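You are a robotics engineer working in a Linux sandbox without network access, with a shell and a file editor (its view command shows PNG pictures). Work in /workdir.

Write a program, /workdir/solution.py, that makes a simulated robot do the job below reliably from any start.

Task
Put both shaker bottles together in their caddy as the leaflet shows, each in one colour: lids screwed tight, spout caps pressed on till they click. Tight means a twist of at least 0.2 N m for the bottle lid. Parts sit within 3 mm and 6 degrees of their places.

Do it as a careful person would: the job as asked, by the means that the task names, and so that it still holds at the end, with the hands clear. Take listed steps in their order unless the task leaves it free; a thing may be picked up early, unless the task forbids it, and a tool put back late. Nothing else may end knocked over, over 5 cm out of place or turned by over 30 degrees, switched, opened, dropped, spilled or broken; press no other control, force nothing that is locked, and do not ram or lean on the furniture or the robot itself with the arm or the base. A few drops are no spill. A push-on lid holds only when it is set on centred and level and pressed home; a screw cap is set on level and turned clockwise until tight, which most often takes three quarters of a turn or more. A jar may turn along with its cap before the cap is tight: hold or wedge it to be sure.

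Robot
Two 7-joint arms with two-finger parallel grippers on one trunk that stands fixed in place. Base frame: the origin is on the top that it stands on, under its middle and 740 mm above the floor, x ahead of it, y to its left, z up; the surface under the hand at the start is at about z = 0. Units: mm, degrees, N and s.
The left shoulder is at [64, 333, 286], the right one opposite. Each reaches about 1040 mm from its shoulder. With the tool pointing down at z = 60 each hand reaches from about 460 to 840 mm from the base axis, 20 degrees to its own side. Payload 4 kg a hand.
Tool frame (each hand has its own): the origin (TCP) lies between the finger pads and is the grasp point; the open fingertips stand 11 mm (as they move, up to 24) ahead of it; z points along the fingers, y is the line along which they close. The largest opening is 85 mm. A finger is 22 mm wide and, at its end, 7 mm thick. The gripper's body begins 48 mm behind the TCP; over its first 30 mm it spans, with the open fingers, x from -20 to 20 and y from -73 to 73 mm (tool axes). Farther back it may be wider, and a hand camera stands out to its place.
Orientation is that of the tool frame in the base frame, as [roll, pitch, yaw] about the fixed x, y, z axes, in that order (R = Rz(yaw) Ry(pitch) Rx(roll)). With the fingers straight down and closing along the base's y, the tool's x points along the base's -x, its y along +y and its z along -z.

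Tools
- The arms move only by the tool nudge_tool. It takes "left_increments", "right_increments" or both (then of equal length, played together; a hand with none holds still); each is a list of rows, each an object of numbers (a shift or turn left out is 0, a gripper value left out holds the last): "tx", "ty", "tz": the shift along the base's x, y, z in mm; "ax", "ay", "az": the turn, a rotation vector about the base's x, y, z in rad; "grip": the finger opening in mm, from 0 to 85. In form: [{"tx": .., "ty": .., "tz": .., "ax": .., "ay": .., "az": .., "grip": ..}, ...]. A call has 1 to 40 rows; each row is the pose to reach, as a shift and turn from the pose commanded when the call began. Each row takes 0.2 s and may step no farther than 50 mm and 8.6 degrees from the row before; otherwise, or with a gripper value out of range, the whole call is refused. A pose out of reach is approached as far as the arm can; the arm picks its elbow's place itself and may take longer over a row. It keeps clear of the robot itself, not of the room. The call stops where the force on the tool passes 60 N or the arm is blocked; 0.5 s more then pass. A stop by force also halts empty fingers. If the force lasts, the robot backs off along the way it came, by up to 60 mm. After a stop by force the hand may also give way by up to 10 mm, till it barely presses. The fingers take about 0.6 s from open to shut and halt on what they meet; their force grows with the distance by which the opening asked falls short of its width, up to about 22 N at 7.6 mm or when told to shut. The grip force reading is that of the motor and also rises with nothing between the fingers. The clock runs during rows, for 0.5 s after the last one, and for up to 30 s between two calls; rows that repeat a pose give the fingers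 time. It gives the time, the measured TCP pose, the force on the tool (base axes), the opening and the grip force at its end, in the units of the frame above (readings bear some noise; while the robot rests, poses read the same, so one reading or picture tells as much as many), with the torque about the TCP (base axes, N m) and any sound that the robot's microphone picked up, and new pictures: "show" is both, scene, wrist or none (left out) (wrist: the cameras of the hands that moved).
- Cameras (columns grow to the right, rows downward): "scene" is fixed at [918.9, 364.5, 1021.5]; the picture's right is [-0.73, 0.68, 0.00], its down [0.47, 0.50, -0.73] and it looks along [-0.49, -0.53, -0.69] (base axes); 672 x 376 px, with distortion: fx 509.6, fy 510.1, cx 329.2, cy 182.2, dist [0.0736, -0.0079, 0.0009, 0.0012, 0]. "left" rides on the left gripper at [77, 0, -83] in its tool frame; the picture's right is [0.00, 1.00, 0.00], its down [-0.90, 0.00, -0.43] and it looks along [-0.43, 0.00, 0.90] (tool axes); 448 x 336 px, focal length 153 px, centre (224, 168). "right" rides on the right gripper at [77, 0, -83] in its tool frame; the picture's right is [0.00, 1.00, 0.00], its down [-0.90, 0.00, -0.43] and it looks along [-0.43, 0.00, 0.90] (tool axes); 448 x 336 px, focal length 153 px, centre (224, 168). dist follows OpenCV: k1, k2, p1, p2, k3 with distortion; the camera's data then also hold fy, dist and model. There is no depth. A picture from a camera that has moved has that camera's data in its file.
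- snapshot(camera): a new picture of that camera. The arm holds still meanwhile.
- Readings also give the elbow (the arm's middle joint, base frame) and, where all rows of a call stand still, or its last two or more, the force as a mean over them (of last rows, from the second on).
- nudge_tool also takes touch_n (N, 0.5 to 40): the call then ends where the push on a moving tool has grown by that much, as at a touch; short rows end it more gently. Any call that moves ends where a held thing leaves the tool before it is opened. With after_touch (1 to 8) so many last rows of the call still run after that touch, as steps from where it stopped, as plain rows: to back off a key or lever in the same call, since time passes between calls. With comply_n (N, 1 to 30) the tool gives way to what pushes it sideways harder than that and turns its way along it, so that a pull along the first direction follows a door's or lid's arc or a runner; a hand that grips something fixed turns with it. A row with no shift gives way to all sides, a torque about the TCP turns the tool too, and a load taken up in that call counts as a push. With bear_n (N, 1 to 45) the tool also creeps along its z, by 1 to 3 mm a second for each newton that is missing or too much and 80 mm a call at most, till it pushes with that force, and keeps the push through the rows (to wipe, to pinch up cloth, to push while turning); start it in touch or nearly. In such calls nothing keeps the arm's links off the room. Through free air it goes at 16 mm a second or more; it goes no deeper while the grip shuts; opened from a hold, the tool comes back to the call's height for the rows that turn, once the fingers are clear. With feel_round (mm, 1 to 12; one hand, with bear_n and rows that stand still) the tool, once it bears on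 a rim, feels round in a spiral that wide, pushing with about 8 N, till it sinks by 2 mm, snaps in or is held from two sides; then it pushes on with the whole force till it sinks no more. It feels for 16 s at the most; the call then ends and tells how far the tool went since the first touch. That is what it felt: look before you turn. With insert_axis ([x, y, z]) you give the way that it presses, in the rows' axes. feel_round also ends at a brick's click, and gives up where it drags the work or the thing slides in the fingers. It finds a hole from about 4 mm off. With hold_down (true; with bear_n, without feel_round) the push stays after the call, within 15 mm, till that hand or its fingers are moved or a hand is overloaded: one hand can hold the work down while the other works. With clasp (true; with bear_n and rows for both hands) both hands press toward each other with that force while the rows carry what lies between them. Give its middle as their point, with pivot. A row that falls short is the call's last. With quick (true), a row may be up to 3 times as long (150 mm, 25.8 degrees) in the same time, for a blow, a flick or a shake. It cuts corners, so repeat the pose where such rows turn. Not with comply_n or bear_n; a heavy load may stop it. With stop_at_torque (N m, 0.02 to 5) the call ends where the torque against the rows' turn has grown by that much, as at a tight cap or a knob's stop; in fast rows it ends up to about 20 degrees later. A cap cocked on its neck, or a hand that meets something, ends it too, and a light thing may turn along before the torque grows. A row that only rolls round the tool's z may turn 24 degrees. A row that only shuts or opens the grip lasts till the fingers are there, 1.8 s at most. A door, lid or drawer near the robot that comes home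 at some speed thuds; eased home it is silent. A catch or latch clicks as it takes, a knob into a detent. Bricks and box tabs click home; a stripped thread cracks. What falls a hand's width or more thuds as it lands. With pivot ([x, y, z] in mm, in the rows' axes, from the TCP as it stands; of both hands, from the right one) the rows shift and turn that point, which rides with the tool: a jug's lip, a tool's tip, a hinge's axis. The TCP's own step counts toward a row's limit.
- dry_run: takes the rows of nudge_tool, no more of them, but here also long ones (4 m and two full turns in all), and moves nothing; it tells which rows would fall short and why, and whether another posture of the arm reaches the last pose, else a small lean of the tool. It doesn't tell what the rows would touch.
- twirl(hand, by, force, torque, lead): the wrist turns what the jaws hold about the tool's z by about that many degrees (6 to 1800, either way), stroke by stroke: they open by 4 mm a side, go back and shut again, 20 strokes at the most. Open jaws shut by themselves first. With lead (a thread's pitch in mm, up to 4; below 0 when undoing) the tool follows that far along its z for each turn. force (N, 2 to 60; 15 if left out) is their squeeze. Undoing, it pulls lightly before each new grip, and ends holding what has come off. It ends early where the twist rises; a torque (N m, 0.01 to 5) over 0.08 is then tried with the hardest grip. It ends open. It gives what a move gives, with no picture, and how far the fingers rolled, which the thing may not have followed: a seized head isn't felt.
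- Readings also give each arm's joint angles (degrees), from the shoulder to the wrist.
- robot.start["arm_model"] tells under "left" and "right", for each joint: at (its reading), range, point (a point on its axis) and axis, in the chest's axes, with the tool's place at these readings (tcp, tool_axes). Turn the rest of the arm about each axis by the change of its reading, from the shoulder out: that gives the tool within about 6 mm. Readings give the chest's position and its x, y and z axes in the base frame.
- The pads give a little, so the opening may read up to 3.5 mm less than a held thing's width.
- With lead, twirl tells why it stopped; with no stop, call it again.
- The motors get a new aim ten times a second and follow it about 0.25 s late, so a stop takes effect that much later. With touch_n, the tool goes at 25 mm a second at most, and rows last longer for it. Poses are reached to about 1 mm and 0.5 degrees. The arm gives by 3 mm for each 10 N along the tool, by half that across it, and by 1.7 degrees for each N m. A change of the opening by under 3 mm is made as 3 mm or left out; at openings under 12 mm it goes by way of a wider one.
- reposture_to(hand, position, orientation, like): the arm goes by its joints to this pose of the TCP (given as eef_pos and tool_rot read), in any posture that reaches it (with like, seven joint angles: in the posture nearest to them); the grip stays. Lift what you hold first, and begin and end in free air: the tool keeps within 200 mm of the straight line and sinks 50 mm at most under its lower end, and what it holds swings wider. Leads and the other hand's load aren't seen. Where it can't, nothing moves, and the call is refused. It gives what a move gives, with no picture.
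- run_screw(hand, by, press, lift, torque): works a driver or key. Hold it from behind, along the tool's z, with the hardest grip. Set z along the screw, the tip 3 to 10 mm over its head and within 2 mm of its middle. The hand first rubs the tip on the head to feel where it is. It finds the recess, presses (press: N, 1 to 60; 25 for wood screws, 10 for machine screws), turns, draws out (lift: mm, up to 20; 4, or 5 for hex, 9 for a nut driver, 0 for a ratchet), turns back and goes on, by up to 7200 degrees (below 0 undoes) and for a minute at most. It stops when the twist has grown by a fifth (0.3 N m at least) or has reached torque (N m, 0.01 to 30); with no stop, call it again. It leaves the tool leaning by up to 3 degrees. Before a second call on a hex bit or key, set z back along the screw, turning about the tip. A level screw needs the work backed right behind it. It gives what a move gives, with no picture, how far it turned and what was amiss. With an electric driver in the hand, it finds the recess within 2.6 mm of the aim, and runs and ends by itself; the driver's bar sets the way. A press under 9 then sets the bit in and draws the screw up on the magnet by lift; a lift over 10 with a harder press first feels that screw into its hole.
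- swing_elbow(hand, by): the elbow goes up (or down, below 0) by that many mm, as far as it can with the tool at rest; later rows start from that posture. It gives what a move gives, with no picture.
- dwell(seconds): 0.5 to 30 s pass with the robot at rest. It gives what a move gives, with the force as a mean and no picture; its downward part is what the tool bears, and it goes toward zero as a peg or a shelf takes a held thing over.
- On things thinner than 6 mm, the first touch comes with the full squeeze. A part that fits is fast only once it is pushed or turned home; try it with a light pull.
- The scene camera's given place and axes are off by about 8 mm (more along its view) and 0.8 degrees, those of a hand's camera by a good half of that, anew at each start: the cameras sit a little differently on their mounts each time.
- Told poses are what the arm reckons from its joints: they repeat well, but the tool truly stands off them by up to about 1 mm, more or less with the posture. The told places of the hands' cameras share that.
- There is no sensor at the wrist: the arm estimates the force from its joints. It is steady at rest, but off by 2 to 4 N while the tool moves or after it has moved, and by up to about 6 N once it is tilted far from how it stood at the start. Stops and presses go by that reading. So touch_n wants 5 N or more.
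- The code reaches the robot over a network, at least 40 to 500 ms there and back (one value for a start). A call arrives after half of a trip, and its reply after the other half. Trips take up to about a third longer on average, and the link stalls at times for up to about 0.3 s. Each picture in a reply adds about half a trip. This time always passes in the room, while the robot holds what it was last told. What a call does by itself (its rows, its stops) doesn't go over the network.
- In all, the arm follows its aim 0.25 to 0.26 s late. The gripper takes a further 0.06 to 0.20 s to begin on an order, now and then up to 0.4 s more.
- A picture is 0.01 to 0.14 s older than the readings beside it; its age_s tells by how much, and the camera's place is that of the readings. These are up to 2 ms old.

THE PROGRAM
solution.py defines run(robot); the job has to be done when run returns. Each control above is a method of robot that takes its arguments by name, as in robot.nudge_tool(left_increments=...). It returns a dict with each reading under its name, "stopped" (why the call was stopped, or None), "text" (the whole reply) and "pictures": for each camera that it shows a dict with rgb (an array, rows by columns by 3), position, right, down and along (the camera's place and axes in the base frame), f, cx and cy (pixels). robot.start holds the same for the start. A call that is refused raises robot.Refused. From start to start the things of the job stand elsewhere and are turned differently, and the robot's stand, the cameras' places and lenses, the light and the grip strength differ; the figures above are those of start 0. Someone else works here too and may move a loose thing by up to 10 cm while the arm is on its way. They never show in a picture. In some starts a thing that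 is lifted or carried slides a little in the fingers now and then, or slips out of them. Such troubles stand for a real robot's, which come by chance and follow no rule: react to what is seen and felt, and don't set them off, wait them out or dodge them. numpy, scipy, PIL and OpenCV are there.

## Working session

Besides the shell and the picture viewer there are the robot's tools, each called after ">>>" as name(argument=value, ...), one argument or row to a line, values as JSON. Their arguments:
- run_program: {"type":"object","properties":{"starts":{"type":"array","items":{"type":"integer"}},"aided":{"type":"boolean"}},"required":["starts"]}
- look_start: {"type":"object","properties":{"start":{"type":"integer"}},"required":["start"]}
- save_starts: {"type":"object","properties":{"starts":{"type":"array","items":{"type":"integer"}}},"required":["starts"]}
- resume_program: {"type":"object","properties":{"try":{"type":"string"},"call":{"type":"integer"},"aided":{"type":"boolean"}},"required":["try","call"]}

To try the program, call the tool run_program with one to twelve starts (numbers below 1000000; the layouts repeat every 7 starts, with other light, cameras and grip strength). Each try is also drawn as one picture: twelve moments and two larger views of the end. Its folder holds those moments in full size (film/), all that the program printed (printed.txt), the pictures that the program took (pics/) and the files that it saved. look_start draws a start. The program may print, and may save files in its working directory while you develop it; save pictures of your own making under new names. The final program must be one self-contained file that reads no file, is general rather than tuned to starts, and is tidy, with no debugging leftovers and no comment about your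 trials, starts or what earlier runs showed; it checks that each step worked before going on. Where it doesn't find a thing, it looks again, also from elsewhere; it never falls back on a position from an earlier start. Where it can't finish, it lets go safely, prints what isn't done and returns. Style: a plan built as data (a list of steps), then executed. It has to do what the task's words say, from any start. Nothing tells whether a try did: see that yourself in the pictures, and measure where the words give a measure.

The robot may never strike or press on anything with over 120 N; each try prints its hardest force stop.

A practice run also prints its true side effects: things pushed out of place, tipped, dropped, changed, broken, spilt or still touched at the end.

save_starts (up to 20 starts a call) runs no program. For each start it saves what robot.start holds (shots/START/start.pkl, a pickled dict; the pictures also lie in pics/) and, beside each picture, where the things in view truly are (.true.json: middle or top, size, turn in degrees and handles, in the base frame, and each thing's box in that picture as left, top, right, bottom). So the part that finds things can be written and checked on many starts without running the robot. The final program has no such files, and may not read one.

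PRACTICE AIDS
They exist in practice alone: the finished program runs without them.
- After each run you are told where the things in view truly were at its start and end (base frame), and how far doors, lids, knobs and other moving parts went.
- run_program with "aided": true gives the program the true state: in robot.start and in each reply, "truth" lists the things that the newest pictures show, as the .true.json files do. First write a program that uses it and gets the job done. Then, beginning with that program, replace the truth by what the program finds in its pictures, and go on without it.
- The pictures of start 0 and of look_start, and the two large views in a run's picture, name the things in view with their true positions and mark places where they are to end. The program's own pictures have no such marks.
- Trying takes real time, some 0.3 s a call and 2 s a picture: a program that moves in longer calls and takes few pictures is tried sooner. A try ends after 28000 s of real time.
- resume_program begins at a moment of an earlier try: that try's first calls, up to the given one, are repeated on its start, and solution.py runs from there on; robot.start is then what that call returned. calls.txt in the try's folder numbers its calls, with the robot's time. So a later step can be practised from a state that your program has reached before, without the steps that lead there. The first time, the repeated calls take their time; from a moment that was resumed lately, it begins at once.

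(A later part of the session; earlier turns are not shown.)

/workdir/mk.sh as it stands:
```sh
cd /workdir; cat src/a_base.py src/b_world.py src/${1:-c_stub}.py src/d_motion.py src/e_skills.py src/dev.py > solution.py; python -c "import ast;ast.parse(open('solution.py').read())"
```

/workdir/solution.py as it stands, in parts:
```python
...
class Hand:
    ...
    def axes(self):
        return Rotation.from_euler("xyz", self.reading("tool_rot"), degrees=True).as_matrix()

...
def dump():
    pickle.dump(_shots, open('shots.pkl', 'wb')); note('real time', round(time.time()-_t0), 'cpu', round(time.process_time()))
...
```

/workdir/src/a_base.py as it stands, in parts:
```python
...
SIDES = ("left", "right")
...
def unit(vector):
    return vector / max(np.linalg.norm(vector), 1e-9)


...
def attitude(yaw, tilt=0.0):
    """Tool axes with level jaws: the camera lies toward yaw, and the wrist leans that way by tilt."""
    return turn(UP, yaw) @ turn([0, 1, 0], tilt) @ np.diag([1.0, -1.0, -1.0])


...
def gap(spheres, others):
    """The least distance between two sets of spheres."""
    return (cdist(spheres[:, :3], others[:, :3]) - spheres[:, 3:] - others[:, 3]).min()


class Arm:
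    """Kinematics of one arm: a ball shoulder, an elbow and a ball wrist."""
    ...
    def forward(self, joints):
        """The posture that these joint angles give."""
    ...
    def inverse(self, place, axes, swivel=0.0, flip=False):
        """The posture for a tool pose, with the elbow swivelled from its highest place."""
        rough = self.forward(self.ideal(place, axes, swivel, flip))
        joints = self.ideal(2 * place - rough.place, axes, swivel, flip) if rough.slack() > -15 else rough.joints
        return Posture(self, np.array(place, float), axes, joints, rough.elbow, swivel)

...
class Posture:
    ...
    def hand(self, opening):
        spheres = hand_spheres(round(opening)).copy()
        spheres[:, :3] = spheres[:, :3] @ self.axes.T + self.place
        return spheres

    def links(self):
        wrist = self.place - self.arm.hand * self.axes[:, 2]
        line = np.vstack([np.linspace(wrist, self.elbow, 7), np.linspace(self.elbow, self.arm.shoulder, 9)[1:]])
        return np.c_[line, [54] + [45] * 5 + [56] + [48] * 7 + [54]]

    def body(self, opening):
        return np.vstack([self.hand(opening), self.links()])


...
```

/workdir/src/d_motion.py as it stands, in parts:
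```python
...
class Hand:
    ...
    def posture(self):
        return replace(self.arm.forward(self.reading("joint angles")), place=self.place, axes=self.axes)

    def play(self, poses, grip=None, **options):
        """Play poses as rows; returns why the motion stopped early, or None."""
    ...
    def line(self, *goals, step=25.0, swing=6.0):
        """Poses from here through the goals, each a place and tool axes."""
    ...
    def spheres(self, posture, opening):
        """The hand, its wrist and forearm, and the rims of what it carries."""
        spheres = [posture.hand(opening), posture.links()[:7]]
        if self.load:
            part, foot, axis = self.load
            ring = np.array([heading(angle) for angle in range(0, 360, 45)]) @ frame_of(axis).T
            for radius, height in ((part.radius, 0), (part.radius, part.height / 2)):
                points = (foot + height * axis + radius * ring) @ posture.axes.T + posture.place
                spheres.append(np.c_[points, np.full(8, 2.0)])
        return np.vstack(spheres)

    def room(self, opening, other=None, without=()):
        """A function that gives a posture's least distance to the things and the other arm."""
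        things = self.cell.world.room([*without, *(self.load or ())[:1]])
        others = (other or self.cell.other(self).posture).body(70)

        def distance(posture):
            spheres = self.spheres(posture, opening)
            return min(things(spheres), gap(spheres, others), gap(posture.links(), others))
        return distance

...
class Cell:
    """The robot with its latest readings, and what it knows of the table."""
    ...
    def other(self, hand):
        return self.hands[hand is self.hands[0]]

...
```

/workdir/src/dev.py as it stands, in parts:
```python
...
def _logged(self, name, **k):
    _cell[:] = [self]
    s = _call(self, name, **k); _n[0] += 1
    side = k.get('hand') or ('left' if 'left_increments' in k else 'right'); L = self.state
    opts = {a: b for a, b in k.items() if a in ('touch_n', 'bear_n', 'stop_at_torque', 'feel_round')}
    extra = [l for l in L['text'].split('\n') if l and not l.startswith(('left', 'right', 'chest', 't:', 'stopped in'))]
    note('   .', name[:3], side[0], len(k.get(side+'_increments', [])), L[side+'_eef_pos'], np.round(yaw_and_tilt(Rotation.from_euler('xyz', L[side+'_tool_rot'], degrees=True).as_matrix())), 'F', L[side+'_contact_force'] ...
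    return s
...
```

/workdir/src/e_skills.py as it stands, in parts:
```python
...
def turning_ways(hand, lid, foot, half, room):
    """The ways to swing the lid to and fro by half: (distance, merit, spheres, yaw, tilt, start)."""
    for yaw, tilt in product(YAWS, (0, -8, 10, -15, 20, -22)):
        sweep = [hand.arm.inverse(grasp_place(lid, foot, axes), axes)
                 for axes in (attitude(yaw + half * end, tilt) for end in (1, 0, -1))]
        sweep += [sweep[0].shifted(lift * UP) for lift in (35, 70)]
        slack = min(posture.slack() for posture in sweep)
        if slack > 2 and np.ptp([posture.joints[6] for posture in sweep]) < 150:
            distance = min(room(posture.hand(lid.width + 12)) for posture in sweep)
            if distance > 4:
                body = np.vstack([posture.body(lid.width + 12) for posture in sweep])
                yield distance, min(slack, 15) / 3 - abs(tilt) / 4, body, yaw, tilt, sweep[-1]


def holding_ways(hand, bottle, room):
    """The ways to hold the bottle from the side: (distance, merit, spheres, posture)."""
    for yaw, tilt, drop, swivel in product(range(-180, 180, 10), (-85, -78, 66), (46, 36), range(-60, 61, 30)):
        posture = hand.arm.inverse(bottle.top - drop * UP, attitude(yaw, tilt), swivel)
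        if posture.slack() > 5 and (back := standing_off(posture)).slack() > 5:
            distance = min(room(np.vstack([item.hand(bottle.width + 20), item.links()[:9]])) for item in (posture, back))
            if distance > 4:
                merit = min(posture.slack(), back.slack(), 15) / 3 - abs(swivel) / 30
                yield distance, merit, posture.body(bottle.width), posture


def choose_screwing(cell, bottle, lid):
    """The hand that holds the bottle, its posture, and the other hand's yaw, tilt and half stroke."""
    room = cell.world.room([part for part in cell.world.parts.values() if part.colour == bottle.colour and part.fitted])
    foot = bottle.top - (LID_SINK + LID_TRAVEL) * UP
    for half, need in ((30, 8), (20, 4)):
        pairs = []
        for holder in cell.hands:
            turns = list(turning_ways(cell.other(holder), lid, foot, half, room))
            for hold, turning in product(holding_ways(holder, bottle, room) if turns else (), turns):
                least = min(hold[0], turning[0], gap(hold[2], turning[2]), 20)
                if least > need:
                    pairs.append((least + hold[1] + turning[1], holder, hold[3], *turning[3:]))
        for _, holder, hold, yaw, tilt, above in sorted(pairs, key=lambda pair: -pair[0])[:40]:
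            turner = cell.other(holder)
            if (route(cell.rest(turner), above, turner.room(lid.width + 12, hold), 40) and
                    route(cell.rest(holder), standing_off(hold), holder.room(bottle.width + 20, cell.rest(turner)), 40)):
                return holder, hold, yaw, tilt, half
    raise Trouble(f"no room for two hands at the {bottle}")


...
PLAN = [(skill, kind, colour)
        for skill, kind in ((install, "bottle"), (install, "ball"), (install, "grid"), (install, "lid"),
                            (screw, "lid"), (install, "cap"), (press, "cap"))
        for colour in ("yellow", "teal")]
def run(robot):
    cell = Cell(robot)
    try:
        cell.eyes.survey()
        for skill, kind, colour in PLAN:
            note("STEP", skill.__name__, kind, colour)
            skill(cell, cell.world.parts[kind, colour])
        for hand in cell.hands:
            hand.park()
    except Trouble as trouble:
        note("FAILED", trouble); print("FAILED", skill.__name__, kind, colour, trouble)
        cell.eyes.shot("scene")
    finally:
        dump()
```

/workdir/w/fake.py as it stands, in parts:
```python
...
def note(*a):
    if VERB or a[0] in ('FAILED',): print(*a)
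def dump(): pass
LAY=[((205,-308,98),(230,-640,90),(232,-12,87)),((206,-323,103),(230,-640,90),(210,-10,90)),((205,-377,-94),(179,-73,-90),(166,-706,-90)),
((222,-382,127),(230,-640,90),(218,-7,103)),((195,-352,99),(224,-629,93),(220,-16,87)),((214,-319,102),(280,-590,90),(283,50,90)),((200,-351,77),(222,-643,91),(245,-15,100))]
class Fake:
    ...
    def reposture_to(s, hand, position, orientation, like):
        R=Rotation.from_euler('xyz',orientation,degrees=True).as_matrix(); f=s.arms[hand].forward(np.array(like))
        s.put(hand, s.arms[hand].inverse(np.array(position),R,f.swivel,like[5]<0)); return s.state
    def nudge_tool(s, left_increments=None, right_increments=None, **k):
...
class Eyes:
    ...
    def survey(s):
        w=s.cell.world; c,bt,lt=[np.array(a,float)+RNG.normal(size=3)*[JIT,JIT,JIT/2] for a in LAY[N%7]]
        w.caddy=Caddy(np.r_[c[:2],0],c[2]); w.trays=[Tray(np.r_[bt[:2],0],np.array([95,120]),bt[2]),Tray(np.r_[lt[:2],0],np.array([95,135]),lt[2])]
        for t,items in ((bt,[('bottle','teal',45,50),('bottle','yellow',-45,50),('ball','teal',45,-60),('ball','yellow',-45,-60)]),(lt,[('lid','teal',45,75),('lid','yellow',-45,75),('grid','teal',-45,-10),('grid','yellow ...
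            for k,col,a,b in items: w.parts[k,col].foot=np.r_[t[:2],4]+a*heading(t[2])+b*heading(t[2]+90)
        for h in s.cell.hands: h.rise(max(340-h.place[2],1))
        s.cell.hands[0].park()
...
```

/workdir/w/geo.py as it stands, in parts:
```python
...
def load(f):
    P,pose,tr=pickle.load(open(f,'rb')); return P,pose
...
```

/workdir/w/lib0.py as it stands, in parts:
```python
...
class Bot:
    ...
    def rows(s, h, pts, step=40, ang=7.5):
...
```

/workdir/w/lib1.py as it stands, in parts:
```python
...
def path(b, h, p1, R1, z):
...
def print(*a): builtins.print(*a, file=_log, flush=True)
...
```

>>> run_program(
  starts=[21,23,25],
  aided=true,
)

```text
start 21: the program ran to its end; ended at 472 s after 256 calls; force stops 0; side effects: shaker bottle is still touched; picture: runs/019_start21/film.png
truly, at the start (base frame, mm): bottle caddy middle [205.0, -308.0, 17.0], turned 98.0 degrees; shaker bottle middle [180.0, -595.0, 62.0], turned 90.0 degrees; mixing ball middle [290.0, -595.0, 18.0], turned 90.0 degrees; strainer grid middle [240.0, -57.0, 17.0], turned 87.0 degrees; shaker bottle middle [180.0, -685.0, 52.0], turned 90.0 degrees; mixing ball middle [290.0, -685.0, 18.0], turned 90.0 degrees; strainer grid middle [244.0, 33.0, 17.0], turned 87.0 degrees; bottle lid middle [159.0, 37.0, 22.0], turned 87.0 degrees; spout cap middle [319.0, 30.0, 12.0], turned 87.0 degrees; bottle lid middle [155.0, -53.0, 22.0], turned 87.0 degrees; spout cap middle [315.0, -60.0, 12.0], turned 87.0 degrees; bottle tray middle [230.0, -640.0, 8.0], turned 90.0 degrees; bottle lid tray middle [232.0, -12.0, 8.0], turned 87.0 degrees; napkin middle [49.0, -957.0, 18.0], its own corners [[84.0, -911.0, 1.0], [134.0, -979.0, 15.0], [20.0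, -1058.0, 1.0], [-68.0, -847.0, 1.0]], 32% lying open
truly, at the end (base frame, mm): bottle caddy middle [204.0, -308.0, 17.0], turned 98.0 degrees; shaker bottle middle [211.0, -358.0, 68.0], turned 151.0 degrees; mixing ball middle [199.0, -258.0, 29.0], turned 157.0 degrees; strainer grid middle [211.0, -358.0, 125.0], turned 72.0 degrees; shaker bottle middle [197.0, -260.0, 58.0], turned -166.0 degrees; mixing ball middle [212.0, -359.0, 29.0], turned 136.0 degrees; strainer grid middle [198.0, -260.0, 105.0], turned 75.0 degrees; bottle lid middle [211.0, -358.0, 138.0], turned -1.0 degrees; bottle lid middle [197.0, -260.0, 118.0], turned 88.0 degrees; spout cap middle [315.0, -60.0, 12.0], turned 87.0 degrees; bottle lid tray middle [232.0, -12.0, 8.0], turned 87.0 degrees; shaker leaflet middle [-107.0, -367.0, 133.0], turned 89.0 degrees; bottle tray middle [230.0, -640.0, 8.0], turned 90.0 degrees
FAILED screw lid yellow the left arm falls short

start 23: the program crashed; ended at 489 s after 263 calls; force stops 0; side effects: shaker bottle is still touched; picture: runs/019_start23/film.png
truly, at the start (base frame, mm): bottle caddy middle [205.0, -378.0, 17.0], turned -94.0 degrees; shaker bottle middle [229.0, -118.0, 62.0], turned -90.0 degrees; mixing ball middle [119.0, -118.0, 18.0], turned -90.0 degrees; strainer grid middle [161.0, -660.0, 17.0], turned -96.0 degrees; shaker bottle middle [229.0, -28.0, 52.0], turned -90.0 degrees; mixing ball middle [119.0, -28.0, 18.0], turned -90.0 degrees; strainer grid middle [151.0, -750.0, 17.0], turned -96.0 degrees; bottle lid middle [235.0, -759.0, 22.0], turned -96.0 degrees; spout cap middle [76.0, -741.0, 12.0], turned -96.0 degrees; bottle lid middle [245.0, -670.0, 22.0], turned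 -96.0 degrees; spout cap middle [86.0, -652.0, 12.0], turned -96.0 degrees; shaker leaflet middle [479.0, -355.0, 133.0], turned -85.0 degrees; bottle tray middle [179.0, -73.0, 8.0], turned -90.0 degrees; napkin middle [351.0, 257.0, 18.0], its own corners [[315.0, 211.0, 1.0], [266.0, 279.0, 15.0], [380.0, 358.0, 1.0], [467.0, 147.0, 1.0]], 32% lying open
truly, at the end (base frame, mm): bottle caddy middle [205.0, -378.0, 17.0], turned -94.0 degrees; shaker bottle middle [208.0, -328.0, 68.0], turned -90.0 degrees; mixing ball middle [203.0, -427.0, 29.0], turned 166.0 degrees; shaker bottle middle [202.0, -427.0, 58.0], turned 179.0 degrees; strainer grid middle [201.0, -427.0, 105.0], turned -53.0 degrees; bottle lid middle [208.0, -328.0, 138.0], turned -19.0 degrees; bottle lid middle [202.0, -427.0, 117.0], turned -127.0 degrees; spout cap middle [86.0, -652.0, 12.0], turned -96.0 degrees; shaker leaflet middle [479.0, -355.0, 133.0], turned -85.0 degrees; bottle lid tray middle [165.0, -706.0, 8.0], turned -96.0 degrees; bottle tray middle [179.0, -73.0, 8.0], turned -90.0 degrees
Traceback (most recent call last):
  File "solution.py", line 881, in run
    skill(cell, cell.world.parts[kind, colour])
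    ~~~~~^^^^^^^^^^^^^^^^^^^^^^^^^^^^^^^^^^^^^^
  File "solution.py", line 829, in screw
    turner.play(sweep[:max(int(done / 5), 1)][::-1])
    ~~~~~~~~~~~^^^^^^^^^^^^^^^^^^^^^^^^^^^^^^^^^^^^^
  File "solution.py", line 463, in play
    stopped = self.cell.call("nudge_tool", **{f"{self.side}_increments": rows}, **options)
  File "solution.py", line 906, in _logged
    s = _call(self, name, **k); _n[0] += 1
  File "solution.py", line 583, in call
    self.state = getattr(self.robot, name)(**arguments)
                 ~~~~~~~~~~~~~~~~~~~~~~~~~^^^^^^^^^^^^^
Refused: row 1 steps farther than a row can; nothing moved

start 25: the program ran to its end; ended at 528 s after 272 calls; force stops 0; side effects: shaker bottle is still touched; picture: runs/019_start25/film.png
truly, at the start (base frame, mm): bottle caddy middle [195.0, -352.0, 17.0], turned 99.0 degrees; shaker bottle middle [172.0, -587.0, 62.0], turned 93.0 degrees; mixing ball middle [282.0, -582.0, 18.0], turned 93.0 degrees; strainer grid middle [227.0, -61.0, 17.0], turned 87.0 degrees; shaker bottle middle [177.0, -677.0, 52.0], turned 93.0 degrees; mixing ball middle [286.0, -672.0, 18.0], turned 93.0 degrees; strainer grid middle [232.0, 29.0, 17.0], turned 87.0 degrees; bottle lid middle [147.0, 33.0, 22.0], turned 87.0 degrees; spout cap middle [307.0, 25.0, 12.0], turned 87.0 degrees; bottle lid middle [143.0, -57.0, 22.0], turned 87.0 degrees; spout cap middle [302.0, -65.0, 12.0], turned 87.0 degrees; bottle tray middle [224.0, -629.0, 8.0], turned 93.0 degrees; napkin middle [49.0, -957.0, 18.0], its own corners [[85.0, -911.0, 1.0], [134.0, -979.0, 15.0], [20.0, -1058.0, 1.0], [-67.0, -847.0, 1.0]], 32% lying open
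truly, at the end (base frame, mm): bottle caddy middle [195.0, -352.0, 17.0], turned 99.0 degrees; shaker bottle middle [204.0, -401.0, 68.0], turned 137.0 degrees; mixing ball middle [190.0, -303.0, 29.0], turned 153.0 degrees; strainer grid middle [204.0, -401.0, 125.0], turned -3.0 degrees; shaker bottle middle [187.0, -303.0, 58.0], turned 165.0 degrees; mixing ball middle [204.0, -401.0, 29.0], turned 123.0 degrees; strainer grid middle [188.0, -304.0, 105.0], turned 72.0 degrees; bottle lid middle [204.0, -401.0, 138.0], turned -18.0 degrees; spout cap middle [307.0, 25.0, 12.0], turned 87.0 degrees; bottle lid middle [187.0, -303.0, 118.0], turned 87.0 degrees; spout cap middle [302.0, -65.0, 12.0], turned 87.0 degrees; bottle lid tray middle [220.0, -16.0, 8.0], turned 87.0 degrees; shaker leaflet middle [-126.0, -302.0, 133.0], turned 93.0 degrees; bottle tray middle [224.0, -629.0, 8.0], turned 93.0 degrees
FAILED screw lid yellow the left arm falls short
```

```bash
cd /workdir; for s in 21 23 25; do grep "INHAND\|lower\|screw\|real" runs/019_start$s/log.txt | cut -c1-140 | grep -v "short -0\|short 0" | grep -v "INHAND.*\[ *-\?0\.[0-9 ]* *-\?0\.[0-9 ]* *-\?0\."; tail -12 runs/019_start$s/log.txt | cut -c1-330; echo; done
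```

```text
 160.1 #74 INHAND yellow bottle [4.  0.1 9.5] world [  1.2   0.7 -10.2] tilt 3
 342.1 #185 INHAND teal grid [-0.4  0.3  6.3] world [-0.2 -0.6 -6.3] tilt 1
 437.2 #240 STEP screw lid yellow
 437.2 #240 screw right (np.float64(250.0), np.float64(-85.0)) 30 [ 197. -259.   60.] turner 45 0 30
 471.5 #255 real time 434 cpu 7
 451.9 #245 SEATED yellow lid [ 197. -259.  100.]
 454.1 #246    . nud r 5 [211.0, -222.0, 63.4] [250. -85.] F [0.9, -0.5, 2.4] w 69.6 q [  76   79   30   94   -3   95 -151]   
 456.6 #247    . nud r 9 [197.4, -259.2, 60.5] [250. -85.] F [1.5, 2.0, 1.6] w 69.6 q [  76   79   30  101   -3   88 -151] {'touch_n': 8}  
 458.7 #248    . nud r 2 [197.5, -259.0, 60.6] [250. -85.] F [1.2, 1.8, 1.5] w 50.4 q [  76   79   30  101   -3   88 -151]   
 460.1 #249    . nud l 2 [440.2, 330.0, 340.8] [-0.  0.] F [0.0, -0.2, 1.6] w 64.8 q [ 0 10  1 90  0 81  1]   
 464.9 #250    . rep l 0 [453.4, 17.3, 283.8] [37.  0.] F [-2.3, 3.3, 2.7] w 65.1 q [ 39  28   1  74   0  78 -75]   
 468.6 #251    . nud l 16 [247.3, -203.5, 211.3] [68. -0.] F [-1.1, 2.8, 2.3] w 65.1 q [  74   39    6   68   -3   73 -136]   
 469.5 #252    . nud l 5 [247.5, -203.2, 211.4] [68. -0.] F [-1.1, 2.8, 2.1] w 65.1 q [  74   39    6   68   -3   73 -136]   
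 470.5 #253    . nud l 5 [247.5, -203.2, 211.3] [68. -0.] F [-1.3, 2.8, 1.8] w 65.1 q [  74   39    6   68   -3   73 -136]   
 471.5 #254    . nud l 5 [247.5, -203.2, 211.3] [68. -0.] F [-1.2, 3.0, 2.0] w 65.1 q [  74   39    6   68   -3   73 -136]   
 471.5 #254 FAILED the left arm falls short
 471.5 #255 real time 434 cpu 7

 239.7 #117 INHAND ball for the yellow bottle [-0.8 -1.1  0.7] world [-0.3  1.5 -0.4] tilt 
 284.5 #141 INHAND ball for the teal bottle [ 1.5  0.2 -0.2] world [-1.4 -0.6  0.4] tilt 
 438.2 #239 STEP screw lid yellow
 438.2 #239 screw right (np.float64(70.0), np.float64(-78.0)) -30 [ 201. -427.   60.] turner -90 -15 30
 488.6 #262 real time 452 cpu 7
 472.4 #253    . nud l 2 [199.0, -423.9, 193.6] [-60. -15.] F [-1.1, 0.0, 0.7] w 65.4 q [ 81  64  -3  21   9  81 -22]   
 472.4 #254 SEATED yellow lid [ 202. -427.  100.]
 474.6 #255    . nud l 5 [199.5, -423.6, 148.9] [-60. -15.] F [0.9, -0.5, 0.6] w 65.4 q [ 82  64   0  31   6  71 -23]   
 475.8 #256    . nud l 2 [201.4, -423.8, 150.0] [-60. -15.] F [0.9, -0.7, -0.3] w 65.4 q [ 82  64   0  29   5  73 -23]   
 477.1 #257    . nud l 2 [200.4, -424.5, 148.8] [-60. -15.] F [0.4, 0.3, 1.6] w 65.4 q [ 82  64   0  29   5  73 -22]   
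 479.7 #258    . nud l 9 [199.9, -423.9, 124.4] [-60. -15.] F [0.8, 0.4, 1.1] w 65.4 q [ 82  65   0  32   6  69 -23] {'touch_n': 7.0}  
 480.9 #259    . nud l 2 [200.3, -424.3, 124.1] [-60. -15.] F [2.2, -1.8, -1.2] w 65.4 q [ 82  64   0  34   6  68 -23]   
 483.0 #260    . nud l 2 [200.8, -424.1, 125.9] [-60. -16.] F [1.6, 0.0, 0.8] w 52.4 q [ 82  64   0  35   6  67 -23]   
 486.2 #261    . nud l 12 [203.6, -423.9, 125.2] [240. -15.] F [1.2, 1.6, 3.5] w 52.4 q [ 72  71 -17  21   6  78  42] {'stop_at_torque': 0.35}  
 486.2 #261 stroke 60 60 -0.01 [ 0.  -0.1 -0.2] [1.2 1.6 3.5] None
 488.6 #262    . nud l 2 [203.6, -423.8, 125.2] [240. -15.] F [-0.1, -0.1, 0.9] w 65.0 q [ 72  71 -17  21   6  78  42]   
 488.6 #262 real time 452 cpu 7

 424.4 #220 INHAND yellow lid [-1.1  0.4 -0.4] world [-1.1  0.5  0.4] tilt 0
 491.4 #256 STEP screw lid yellow
 491.4 #256 screw right (np.float64(240.00000000000003), np.float64(-85.0)) 60 [ 188. -303.   60.] turner 45 0 30
 527.1 #271 real time 485 cpu 7
 505.3 #261 SEATED yellow lid [ 188. -303.  100.]
 507.7 #262    . nud r 5 [207.4, -268.2, 63.8] [240. -85.] F [-0.8, 2.7, -0.7] w 71.9 q [  82   90   53  100  -17   95 -127]   
 510.4 #263    . nud r 9 [187.0, -303.2, 59.9] [240. -85.] F [1.0, 3.1, 1.1] w 71.9 q [  83   90   52  107  -18   88 -126] {'touch_n': 8}  
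 512.7 #264    . nud r 2 [187.1, -303.0, 59.9] [240. -85.] F [1.0, 3.3, 1.2] w 48.8 q [  83   90   52  107  -18   88 -126]   
 514.2 #265    . nud l 2 [440.1, 329.8, 339.8] [-0. -0.] F [-0.5, -1.9, 0.2] w 65.3 q [ 0 10  0 90  0 81  0]   
 519.2 #266    . rep l 0 [473.6, -8.7, 342.0] [37.  0.] F [-0.6, -1.1, 0.7] w 65.3 q [ 40  32   2  57  -1  91 -76]   
 523.8 #267    . nud l 17 [198.0, -292.2, 294.1] [74. -0.] F [0.2, -1.3, 0.7] w 65.3 q [  79   51    7   28   -6  101 -149]   
 524.9 #268    . nud l 6 [198.2, -292.0, 294.7] [74. -0.] F [0.2, -0.8, 0.8] w 65.3 q [  79   51    7   29   -6  100 -149]   
 526.0 #269    . nud l 6 [198.2, -292.0, 294.6] [74. -0.] F [0.2, -0.8, 0.7] w 65.3 q [  79   51    7   29   -6  100 -149]   
 527.1 #270    . nud l 6 [198.2, -292.0, 294.7] [74. -0.] F [0.2, -0.8, 0.7] w 65.3 q [  79   51    7   29   -6  100 -149]   
 527.1 #270 FAILED the left arm falls short
 527.1 #271 real time 485 cpu 7
```

```bash
cd /workdir; cat > w/t.py <<'EOF'
import sys,pickle; sys.path.insert(0,'src')
from a_base import *
np.set_printoptions(precision=0, suppress=True, linewidth=170)
S=pickle.load(open('shots/3/start.pkl','rb')); A={s:Arm(S,s) for s in SIDES}
for ql,qr in (([74,39,6,68,-3,73,-136],[76,79,30,101,-3,88,-151]),([79,51,7,29,-6,100,-149],[83,90,52,107,-18,88,-126]),([72,71,-17,21,6,78,42],None),([76.8,49,.4,65.4,-.5,65.5,-101.4],[-23.6,68.6,-46,112.2,19,73.8,-44.1])):
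    if qr is None: continue
    L=A['left'].forward(np.array(ql,float)); R=A['right'].forward(np.array(qr,float))
    a,b=L.body(65),R.body(50); D=cdist(a[:,:3],b[:,:3])-a[:,3:]-b[:,3]
    nh=len(L.hand(65))
    for n1,s1 in (('hand',slice(0,nh)),('links',slice(nh,None))):
        for n2,s2 in (('hand',slice(0,nh)),('links',slice(nh,None))):
            d=D[s1,s2]; i,j=np.unravel_index(d.argmin(),d.shape); print(n1,n2,round(d.min()),a[s1][i],b[s2][j],j)
    ax=np.linspace(L.place,L.place-310*L.axes[:,2],32); print('axis-links',cdist(ax,R.links()[:,:3]).min(),'axis-axis',cdist(ax,np.linspace(R.place,R.place-310*R.axes[:,2],32)).min(), R.elbow)
EOF
python w/t.py
cat > w/e11.py <<'EOF'
def run(robot):
    s = robot.start
    def dr(rows, h='left'):
        r = robot.dry_run(**{h+'_increments': rows}); print(rows[-1], '->', r['text'][:700], [k for k in r if k not in ('text',)])
    dr([dict(tx=-50*i/5, ty=-55*i/5) for i in range(1, 6)])
    dr([dict(tz=-10*i) for i in range(1, 6)])
    dr([dict(az=0.1*i) for i in range(1, 6)])
    dr([dict(az=-0.1*i) for i in range(1, 6)])
    dr([dict(az=-1.2), dict(az=-1.2, tx=-50, ty=-55), dict(az=-1.2, tx=-50, ty=-55, tz=-90)])
    dr([dict(az=-2.5), dict(az=-2.5, tx=-50, ty=-55), dict(az=-2.5, tx=-50, ty=-55, tz=-90)])
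    r = robot.nudge_tool(left_increments=[dict(tx=-10, ty=-10)]); print(r['text'])
    try: robot.reposture_to(hand='left', position=[198, -258, 190], orientation=[180, 0, 75])
    except robot.Refused as e: print('REF', e)
EOF
cp w/e11.py solution.py
```

```text
hand hand 22 [ 218. -184.  198.    4.] [ 228. -179.  151.   22.] 53
hand links 37 [ 191. -191.  286.   12.] [ 100. -180.  315.   48.] 11
links hand 295 [ 244. -205.  521.   54.] [ 228. -179.  151.   22.] 53
links links 68 [ 99. 203. 449.  48.] [166.  70. 363.  56.] 6
axis-links 149.42344786968593 axis-axis 147.37434990013577 [166.  70. 363.]
hand hand 122 [ 233. -297.  282.    4.] [ 230. -225.  153.   22.] 53
hand links 28 [ 142. -286.  327.   10.] [  67. -278.  285.   48.] 13
links hand 369 [ 94. 170. 418.  48.] [319. -67.  87.  48.] 56
links links 58 [ 94. 170. 418.  48.] [119.  87. 281.  56.] 6
axis-links 130.18845726727284 axis-axis 231.9141294796718 [119.  87. 281.]
hand hand 7 [ 220. -289.  109.    4.] [ 233. -283.   94.   10.] 16
hand links 33 [ 198. -258.  332.   42.] [ 149. -371.  325.   48.] 12
links hand 219 [ 198. -258.  432.   54.] [ 269. -253.  151.   17.] 50
links links 57 [ 198. -258.  432.   54.] [ 193. -391.  345.   48.] 11
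axis-links 123.1281238724988 axis-axis 52.457505165992835 [ 415. -493.  444.]
```

>>> resume_program(
  try="019_start21",
  call=252,
)

```text
start 21: the program ran to its end; ended at 472 s after 8 calls; force stops 0; side effects: shaker bottle is still touched; picture: runs/020_start21/film.png
truly, at the start (base frame, mm): bottle caddy middle [205.0, -308.0, 17.0], turned 98.0 degrees; shaker bottle middle [180.0, -595.0, 62.0], turned 90.0 degrees; mixing ball middle [290.0, -595.0, 18.0], turned 90.0 degrees; strainer grid middle [240.0, -57.0, 17.0], turned 87.0 degrees; shaker bottle middle [180.0, -685.0, 52.0], turned 90.0 degrees; mixing ball middle [290.0, -685.0, 18.0], turned 90.0 degrees; strainer grid middle [244.0, 33.0, 17.0], turned 87.0 degrees; bottle lid middle [159.0, 37.0, 22.0], turned 87.0 degrees; spout cap middle [319.0, 30.0, 12.0], turned 87.0 degrees; bottle lid middle [155.0, -53.0, 22.0], turned 87.0 degrees; spout cap middle [315.0, -60.0, 12.0], turned 87.0 degrees; bottle tray middle [230.0, -640.0, 8.0], turned 90.0 degrees; bottle lid tray middle [232.0, -12.0, 8.0], turned 87.0 degrees; napkin middle [49.0, -957.0, 18.0], its own corners [[84.0, -911.0, 1.0], [134.0, -979.0, 15.0], [20.0, -1058.0, 1.0], [-68.0, -847.0, 1.0]], 32% lying open
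truly, at the end (base frame, mm): bottle caddy middle [204.0, -308.0, 17.0], turned 98.0 degrees; shaker bottle middle [211.0, -358.0, 68.0], turned 151.0 degrees; mixing ball middle [199.0, -258.0, 29.0], turned 157.0 degrees; strainer grid middle [211.0, -358.0, 125.0], turned 72.0 degrees; shaker bottle middle [197.0, -260.0, 58.0], turned -166.0 degrees; strainer grid middle [198.0, -260.0, 105.0], turned 75.0 degrees; bottle lid middle [211.0, -358.0, 138.0], turned -1.0 degrees; spout cap middle [319.0, 30.0, 12.0], turned 87.0 degrees; bottle lid middle [197.0, -260.0, 118.0], turned 88.0 degrees; spout cap middle [315.0, -60.0, 12.0], turned 87.0 degrees; bottle lid tray middle [232.0, -12.0, 8.0], turned 87.0 degrees; shaker leaflet middle [-107.0, -367.0, 133.0], turned 89.0 degrees; bottle tray middle [230.0, -640.0, 8.0], turned 90.0 degrees
{'tx': -50.0, 'ty': -55.0} -> left hand would fall short: row 1, 2, 3, 4, 5 (row 1: the arm would meet the other arm; short by 15.0 mm and 0.0 degrees; no clear posture reaches the last pose from here) ['stopped', 'left hand would fall short', 'pictures']
{'tz': -50} -> every row is in reach ['stopped', 'every row is in reach', 'pictures']
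{'az': 0.5} -> left hand would fall short: row 1, 2, 3, 4, 5 (row 1: the arm would meet the other arm; short by 0.0 mm and 6.0 degrees; no clear posture reaches the last pose from here; it does with the tool turned by [-2.0, 15.0, 0.0] degrees about the base axes) ['stopped', 'left hand would fall short', 'pictures']
{'az': -0.5} -> every row is in reach ['stopped', 'every row is in reach', 'pictures']
{'az': -1.2, 'tx': -50, 'ty': -55, 'tz': -90} -> left hand would fall short: row 2, 3 (row 2: the arm would meet the other arm; short by 62.0 mm and 0.0 degrees; no clear posture reaches the last pose from here; it does with the tool turned by [-10.0, 11.0, 0.0] degrees about the base axes) ['stopped', 'left hand would fall short', 'pictures']
{'az': -2.5, 'tx': -50, 'ty': -55, 'tz': -90} -> left hand would fall short: row 1, 2, 3 (row 1: the arm would meet the other arm; short by 0.0 mm and 12.0 degrees; no clear posture reaches the last pose from here; it does with the tool turned by [-13.0, 8.0, 0.0] degrees about the base axes) ['stopped', 'left hand would fall short', 'pictures']
t: 472.0
left_eef_pos: [247.7, -203.5, 210.9]
left_tool_rot: [179.9, -0.1, 67.7]
left_contact_force: [-1.0, 2.3, 1.8]
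left_wrist_torque: [-0.37, -0.1, 0.04]
left_gripper_width: 65.1
left_grasp_force: 0.1
left_joint angles: [73.4, 39.0, 5.5, 68.1, -3.5, 73.1, -135.8]
left_elbow: [140.9, 77.1, 612.1]
left hand out of reach, approached as far as the arm can: row 1 (row 1: the arm would meet the other arm; short by 14.0 mm and 0.0 degrees)
right_eef_pos: [197.6, -259.0, 60.5]
right_tool_rot: [178.3, -85.0, -108.5]
right_contact_force: [1.4, 2.3, 1.6]
right_wrist_torque: [-0.05, -0.14, -0.22]
right_gripper_width: 50.4
right_grasp_force: 21.5
right_joint angles: [76.4, 78.7, 29.6, 101.0, -2.6, 87.8, -150.9]
right_elbow: [162.9, 70.0, 366.1]
left joints allow a turn about the tool's z of: [130.0, 0.0]
chest position: [-0.0, -0.1, 285.8]
chest axes: [[1.0, 0.0, 0.0], [0.0, 1.0, 0.0], [0.0, 0.0, 1.0]]
REF it found no way there; nothing moved
```

```bash
cd /workdir; cat > w/e11.py <<'EOF'
import re, pickle
def run(robot):
    s = robot.start; p0 = np.array(s['left_eef_pos']); out = []
    def probe(yaw, a, b, tag):
        az = np.radians(yaw-68); a = np.array(a, float); b = np.array(b, float)
        def row(p, az): return dict(tx=p[0]-p0[0], ty=p[1]-p0[1], tz=p[2]-p0[2], az=az)
        safe = np.array([380, -200, 330.])
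        rows = [row(np.r_[330, -200, p0[2]], 0), row(safe, 0), row(safe, az/2), row(safe, az), row(np.r_[a[:2], max(a[2], 250)], az), row(a, az), row(b, az)]
        t = robot.dry_run(left_increments=[{k: float(v) for k, v in r.items()} for r in rows])['text']
        m = re.search(r'\(row (\d+): (.*?); short by ([\d.]+)', t)
        out.append((tag, yaw, a, b, m and (int(m[1]), m[2], float(m[3]))))
    for yaw in (75, 30, -15, -60, -105, -195):
        for z in (110, 140, 170, 200, 230, 260, 290, 320):
            probe(yaw, (380, -275, z), (380-300*.968, -275+300*.249, z), 'upper')
        for xy in ((198, -258), (215, -215), (232, -170), (250, -120), (280, -40)):
            probe(yaw, (xy[0]+60, xy[1]-20, 330), (xy[0]+60, xy[1]-20, 0), 'hand')
    pickle.dump(out, open('probe.pkl', 'wb'))
EOF
(echo "import numpy as np"; cat w/e11.py) > solution.py
```

```text
(no output)
```

>>> resume_program(
  try="019_start21",
  call=252,
)

```text
start 21: the program ran to its end; ended at 492 s after 78 calls; force stops 0; side effects: shaker bottle is still touched; picture: runs/021_start21/film.png
truly, at the start (base frame, mm): bottle caddy middle [205.0, -308.0, 17.0], turned 98.0 degrees; shaker bottle middle [180.0, -595.0, 62.0], turned 90.0 degrees; mixing ball middle [290.0, -595.0, 18.0], turned 90.0 degrees; strainer grid middle [240.0, -57.0, 17.0], turned 87.0 degrees; shaker bottle middle [180.0, -685.0, 52.0], turned 90.0 degrees; mixing ball middle [290.0, -685.0, 18.0], turned 90.0 degrees; strainer grid middle [244.0, 33.0, 17.0], turned 87.0 degrees; bottle lid middle [159.0, 37.0, 22.0], turned 87.0 degrees; spout cap middle [319.0, 30.0, 12.0], turned 87.0 degrees; bottle lid middle [155.0, -53.0, 22.0], turned 87.0 degrees; spout cap middle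 [315.0, -60.0, 12.0], turned 87.0 degrees; bottle tray middle [230.0, -640.0, 8.0], turned 90.0 degrees; bottle lid tray middle [232.0, -12.0, 8.0], turned 87.0 degrees; napkin middle [49.0, -957.0, 18.0], its own corners [[84.0, -911.0, 1.0], [134.0, -979.0, 15.0], [20.0, -1058.0, 1.0], [-68.0, -847.0, 1.0]], 32% lying open
truly, at the end (base frame, mm): bottle caddy middle [204.0, -308.0, 17.0], turned 98.0 degrees; shaker bottle middle [211.0, -358.0, 68.0], turned 151.0 degrees; mixing ball middle [199.0, -258.0, 29.0], turned 157.0 degrees; shaker bottle middle [197.0, -260.0, 58.0], turned -166.0 degrees; bottle lid middle [211.0, -358.0, 138.0], turned -1.0 degrees; bottle lid middle [197.0, -260.0, 118.0], turned 88.0 degrees; spout cap middle [315.0, -60.0, 12.0], turned 87.0 degrees; bottle lid tray middle [232.0, -12.0, 8.0], turned 87.0 degrees; shaker leaflet middle [-107.0, -367.0, 133.0], turned 89.0 degrees; bottle tray middle [230.0, -640.0, 8.0], turned 90.0 degrees
```

```bash
cd /workdir; cat > w/t.py <<'EOF'
import sys,pickle; sys.path.insert(0,'src')
from a_base import *
np.set_printoptions(precision=0, suppress=True, linewidth=170)
S=pickle.load(open('shots/3/start.pkl','rb')); A={s:Arm(S,s) for s in SIDES}
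R=A['right'].forward(np.array([76.4, 78.7, 29.6, 101.0, -2.6, 87.8, -150.9])); ua=np.linspace(R.elbow,A['right'].shoulder,80)
last=None
for tag,yaw,a,b,m in pickle.load(open('runs/021_start21/probe.pkl','rb')):
    if (tag,yaw)!=last: print('\n',tag,yaw,end=': '); last=(tag,yaw)
    if not m or m[0]!=7: print('[%s]'%(m and (m[0],m[1][-9:]),),end=' '); continue
    p=b+unit(a-b)*m[2]; L=A['left'].inverse(p,attitude(yaw))
    h=L.hand(65); 
    if tag=='upper': print('z%d d%d g%d|'%(p[2],cdist(p[None,:2],ua[:,:2]).min(),gap(L.body(65),R.links())),end=' ')
    else: print(p,'gh%d gl%d %s|'%(gap(h,R.hand(50)),gap(h,R.links()),m[1][-4:]),end=' ')
EOF
python w/t.py
```

```text
 upper 75: [(5, 'other arm')] [(5, 'other arm')] [(5, 'other arm')] [(5, 'other arm')] [(5, 'other arm')] [(5, 'other arm')] [(5, 'other arm')] [(5, 'other arm')] 
 hand 75: [(5, 'other arm')] [None] [None] [None] [340. -60. 124.] gh-5 gl19  arm| 
 upper 30: [(5, 'other arm')] [(5, 'other arm')] [(5, 'other arm')] [(5, 'other arm')] [(5, 'other arm')] [(5, 'other arm')] [(5, 'other arm')] [(5, 'other arm')] 
 hand 30: [(5, 'other arm')] [None] [None] [ 310. -140.   83.] gh-16 gl58  arm| [340. -60. 108.] gh-14 gl2  arm| 
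 upper -15: [(5, 'other arm')] [(5, 'other arm')] [(5, 'other arm')] [(5, 'other arm')] [(5, 'other arm')] [(5, 'other arm')] [(5, 'other arm')] [(5, 'other arm')] 
 hand -15: [(5, 'other arm')] [None] [None] [None] [340. -60.  85.] gh1 gl-2  arm| 
 upper -60: [(5, 'other arm')] [(5, 'other arm')] [(5, 'other arm')] [(5, 'other arm')] [(5, 'other arm')] [(5, 'other arm')] [(5, 'other arm')] [(5, 'other arm')] 
 hand -60: [(5, 'other arm')] [None] [None] [ 310. -140.   21.] gh-30 gl60  arm| [340. -60. 118.] gh-1 gl33  arm| 
 upper -105: [(5, 'other arm')] [(5, 'other arm')] [(5, 'other arm')] [(5, 'other arm')] [(5, 'other arm')] [(5, 'other arm')] [(5, 'other arm')] [(5, 'other arm')] 
 hand -105: [(5, 'other arm')] [None] [None] [None] [340. -60. 124.] gh-5 gl19  arm| 
 upper -195: [(5, 'other arm')] [(5, 'other arm')] [(5, 'other arm')] [(5, 'other arm')] [(5, 'other arm')] [(5, 'other arm')] [(5, 'other arm')] [(5, 'other arm')] 
 hand -195: [(5, 'other arm')] [ 275. -235.  227.] gh56 gl32  arm| [None] [None] [340. -60.  84.] gh1 gl-2  arm| 
```

```bash
cd /workdir; python - <<'EOF'
s=open('src/a_base.py').read()
s=s.replace("[54] + [45] * 5 + [56] + [48] * 7 + [54]]","[54] + [48] * 5 + [70] * 9]")
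s=s.replace('''    def body(self, opening):
        return np.vstack([self.hand(opening), self.links()])
''','''

def apart(first, second):
    """The least distance between two arms, each given as the spheres of its hand and of its links."""
    return min(gap(np.vstack(first), second[0]), gap(first[0], second[1]), gap(first[1], second[1]) - 30)
''').replace("\n\n\n\ndef apart","\n\n\ndef apart")
open('src/a_base.py','w').write(s)
s=open('src/d_motion.py').read()
s=s.replace("""        others = (other or self.cell.other(self).posture).body(70)
""","""        other = other or self.cell.other(self).posture
        others = other.hand(70), other.links()
""")
s=s.replace("""            spheres = self.spheres(posture, opening)
            return min(things(spheres), gap(spheres, others), gap(posture.links(), others))""","""            hand, links = self.spheres(posture, opening), posture.links()
            return min(things(np.vstack([hand, links[:7]])), apart((hand, links), others))""")
s=s.replace('''"""The hand, its wrist and forearm, and the rims of what it carries."""
        spheres = [posture.hand(opening), posture.links()[:7]]''','''"""The hand and the rims of what it carries."""
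        spheres = [posture.hand(opening)]''')
open('src/d_motion.py','w').write(s)
s=open('src/e_skills.py').read()
s=s.replace("""                body = np.vstack([posture.body(lid.width + 12) for posture in sweep])
                yield distance, min(slack, 15) / 3 - abs(tilt) / 4, body, yaw, tilt, sweep[-1]""","""                body = [np.vstack(spheres) for spheres in zip(*[(item.hand(lid.width + 12), item.links()) for item in sweep])]
                stretch = max(50 - min(posture.joints[3] for posture in sweep[:3]), 0)
                yield distance, min(slack, 9) / 3 - abs(tilt) / 4 - stretch / 3, body, yaw, tilt, sweep[-1]""")
s=s.replace("(0, -8, 10, -15, 20, -22)","(0, -8, 10, -15, 18, -22, 25, -30)")
s=s.replace("merit, posture.body(bottle.width), posture","merit, (posture.hand(bottle.width), posture.links()), posture")
s=s.replace("gap(hold[2], turning[2])","apart(hold[2], turning[2])")
s=s.replace("turner.play(sweep[:max(int(done / 5), 1)][::-1])","turner.play(turner.line(*sweep[:max(round(done / 5), 1)][::-1], swing=8))")
s=s.replace("""    cell = Cell(robot)
    try:
        cell.eyes.survey()
        for skill, kind, colour in PLAN:
            note("STEP", skill.__name__, kind, colour)
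""","""    cell, first = begin(robot)
    try:
        if first < 0: cell.eyes.survey()
        for index, (skill, kind, colour) in enumerate(PLAN):
            if index < first: continue
            checkpoint(cell, index, skill.__name__, kind, colour)
""")
open('src/e_skills.py','w').write(s)
s=open('w/fake.py').read()
s=s.replace("def dump(): pass","def dump(): pass\ndef checkpoint(*a): pass\ndef begin(robot): return Cell(robot), -1")
open('w/fake.py','w').write(s)
s=open('src/dev.py').read()
s=s.replace("not l.startswith(('left', 'right', 'chest', 't:', 'stopped in'))","not l.startswith(('left_', 'right_', 'left joints', 'right joints', 'chest', 't:', 'stopped in'))")
s+='''
import io, zlib, base64
RESUME = None
def checkpoint(cell, index, *what):
    note('STEP', index, *what)
    class P(pickle.Pickler):
        def persistent_id(self, o):
            if o is cell.robot: return 'robot'
            if o is cell.state: return 'state'
            if isinstance(o, type) and globals().get(o.__name__) is o and o.__module__ == __name__: return o.__name__
    f = io.BytesIO(); P(f).dump((cell, index, _n[0])); open('step%02d.bin' % index, 'wb').write(f.getvalue())
def begin(robot):
    if RESUME is None: return Cell(robot), -1
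    class U(pickle.Unpickler):
        def persistent_load(self, n): return robot if n == 'robot' else robot.start if n == 'state' else globals()[n]
    cell, index, _n[0] = U(io.BytesIO(zlib.decompress(base64.b64decode(RESUME)))).load()
    return cell, index
'''
open('src/dev.py','w').write(s)
EOF
cat > res.sh <<'EOF'
# usage: sh res.sh RUN STEP [eyes]
cd /workdir; sh mk.sh $3; python - $1 $2 <<'PY'
import sys, zlib, base64
d=open('runs/%s/step%02d.bin'%(sys.argv[1],int(sys.argv[2])),'rb').read()
open('solution.py','a').write('\nRESUME = %r\n'%base64.b64encode(zlib.compress(d)))
PY
grep "STEP $2 " runs/$1/log.txt
EOF
python w/fake.py 12 7 8 9 10 11 12 13 > /tmp/a.txt 2>&1 & python w/fake.py 0 0 1 2 3 4 5 6 > /tmp/b.txt 2>&1; wait; cat /tmp/b.txt /tmp/a.txt | grep -v "^  bott\|calls" | cut -c1-170; sh mk.sh
```

```text
start 0
   screw yellow left [-80. -85.] 30 [  52.   81.  -25.  124. -160.   99. -148.] (-15, 18, 20) 7s
   screw teal right [ 70. -85.] -30 [-103.   79.  -26.  122.  -10.   62.  158.] (-90, -8, 30) 3s  cap y: l t0 roll -3>2;  cap t: r t8 roll -9>-5;(via)
start 1
FAILED screw lid yellow no room for two hands at the yellow bottle

start 2
   screw yellow right [ 90. -78.] -60 [-105.   88.  -53.  104.   18.   82.  125.] (-90, -15, 30) 2s
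   screw teal left [-80. -85.] 30 [  54.   77.  -27.  114. -165.   86. -152.] (-45, 25, 30) 3s  cap y: r t8 roll -4>4;  cap t: r t8 roll -3>-1;
start 3
   screw yellow left [250. -78.] -30 [  78.   74.   30.  100. -139.   91.  153.] (120, -30, 20) 5s
   screw teal right [ 70. -85.] -30 [-98.  77. -28. 109. -15.  73. 155.] (-75, -22, 30) 2s  cap y: r t15 roll -5>-9;  cap t: r t0 roll 1>-4;
start 4
FAILED screw lid yellow no room for two hands at the yellow bottle

start 5
   screw yellow left [-80. -85.] 30 [  52.   80.  -25.  122. -161.   96. -149.] (-15, 18, 20) 7s
   screw teal right [ 90. -78.] -30 [-86.  72. -29. 114.  -7.  69. 152.] (-75, -15, 30) 3s  cap y: l t0 roll 2>2;  cap t: r t8 roll 6>-2;
start 6
   screw yellow right [240. -85.] 60 [  79.   90.   52.  104.  -16.   89. -126.] (-120, -15, 20) 6s
   NO ROUTE left [440. 330. 340.] [ -9.  10. -11.  90.   2.  81.  -2.] -> [ 212. -299.  194.] [73. 42.  0. 68. -8. 57. 31.]
      here [(0, 36, 53), (25, 32, 78), (50, 27, 100), (75, 23, 100), (100, 18, 100), (125, 13, 100), (150, 8, 100), (175, 3, 100)]
      goal [(0, 42, 4), (25, 46, 1), (50, 43, 4), (75, 40, 8), (100, 36, 15), (125, 32, 26), (150, 27, 37), (175, 21, 35)]
FAILED no clear way for the left arm
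FAILED screw lid yellow no clear way for the left arm

start 7
   screw yellow right [240. -85.] 60 [  83.   90.   53.   98.  -18.   97. -128.] (15, 0, 20) 7s
   NO ROUTE left [440. 330. 340.] [ -9.  10. -11.  89.   2.  81.  -2.] -> [ 199. -255.  192.] [  76.   45.    0.   60.    0.   75. -111.]
      here [(0, 36, 53), (25, 32, 78), (50, 27, 85), (75, 23, 85), (100, 18, 85), (125, 13, 85), (150, 8, 85), (175, 3, 85)]
      goal [(0, 40, 3), (25, 37, 1), (50, 34, 3), (75, 30, 5), (100, 26, 11), (125, 20, 10), (150, 14, 8), (175, 6, 1)]
FAILED no clear way for the left arm
FAILED screw lid yellow no clear way for the left arm

start 8
FAILED screw lid yellow no room for two hands at the yellow bottle

start 9
   screw yellow right [ 60. -78.] -30 [-116.   75.  -28.  117.   -5.   64.  154.] (-105, -15, 20) 3s
   screw teal left [-80. -85.] 30 [  54.   77.  -27.  114. -165.   86. -152.] (-45, 25, 30) 3s  cap y: r t8 roll -5>-8;  cap t: r t8 roll -3>-2;
start 10
FAILED screw lid yellow no room for two hands at the yellow bottle

start 11
FAILED screw lid yellow no room for two hands at the yellow bottle

start 12
   screw yellow right [240. -85.] 60 [  83.   90.   53.   99.  -18.   96. -128.] (30, 10, 20) 7s
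   NO ROUTE left [440. 330. 340.] [ -9.  10. -11.  90.   2.  81.  -2.] -> [ 201. -257.  194.] [  72.   41.    0.   68.   -9.   66. -119.]
      here [(0, 36, 53), (25, 32, 78), (50, 27, 86), (75, 23, 86), (100, 18, 86), (125, 13, 86), (150, 8, 86), (175, 3, 86)]
      goal [(0, 48, 3), (25, 46, 1), (50, 43, 0), (75, 39, 1), (100, 35, 8), (125, 31, 19), (150, 26, 25), (175, 20, 23)]
FAILED no clear way for the left arm
FAILED screw lid yellow no clear way for the left arm

start 13
   screw yellow right [230. -85.] 60 [  67.   90.   52.  102.  -14.   88. -126.] (-120, -8, 30) 3s
   screw teal right [ 70. -78.] -30 [-104.   72.  -30.  111.   -9.   71.  152.] (-90, -22, 30) 2s(via)  cap y: l t-8 roll 7>1;  cap t: r t0 roll 8>5;
```

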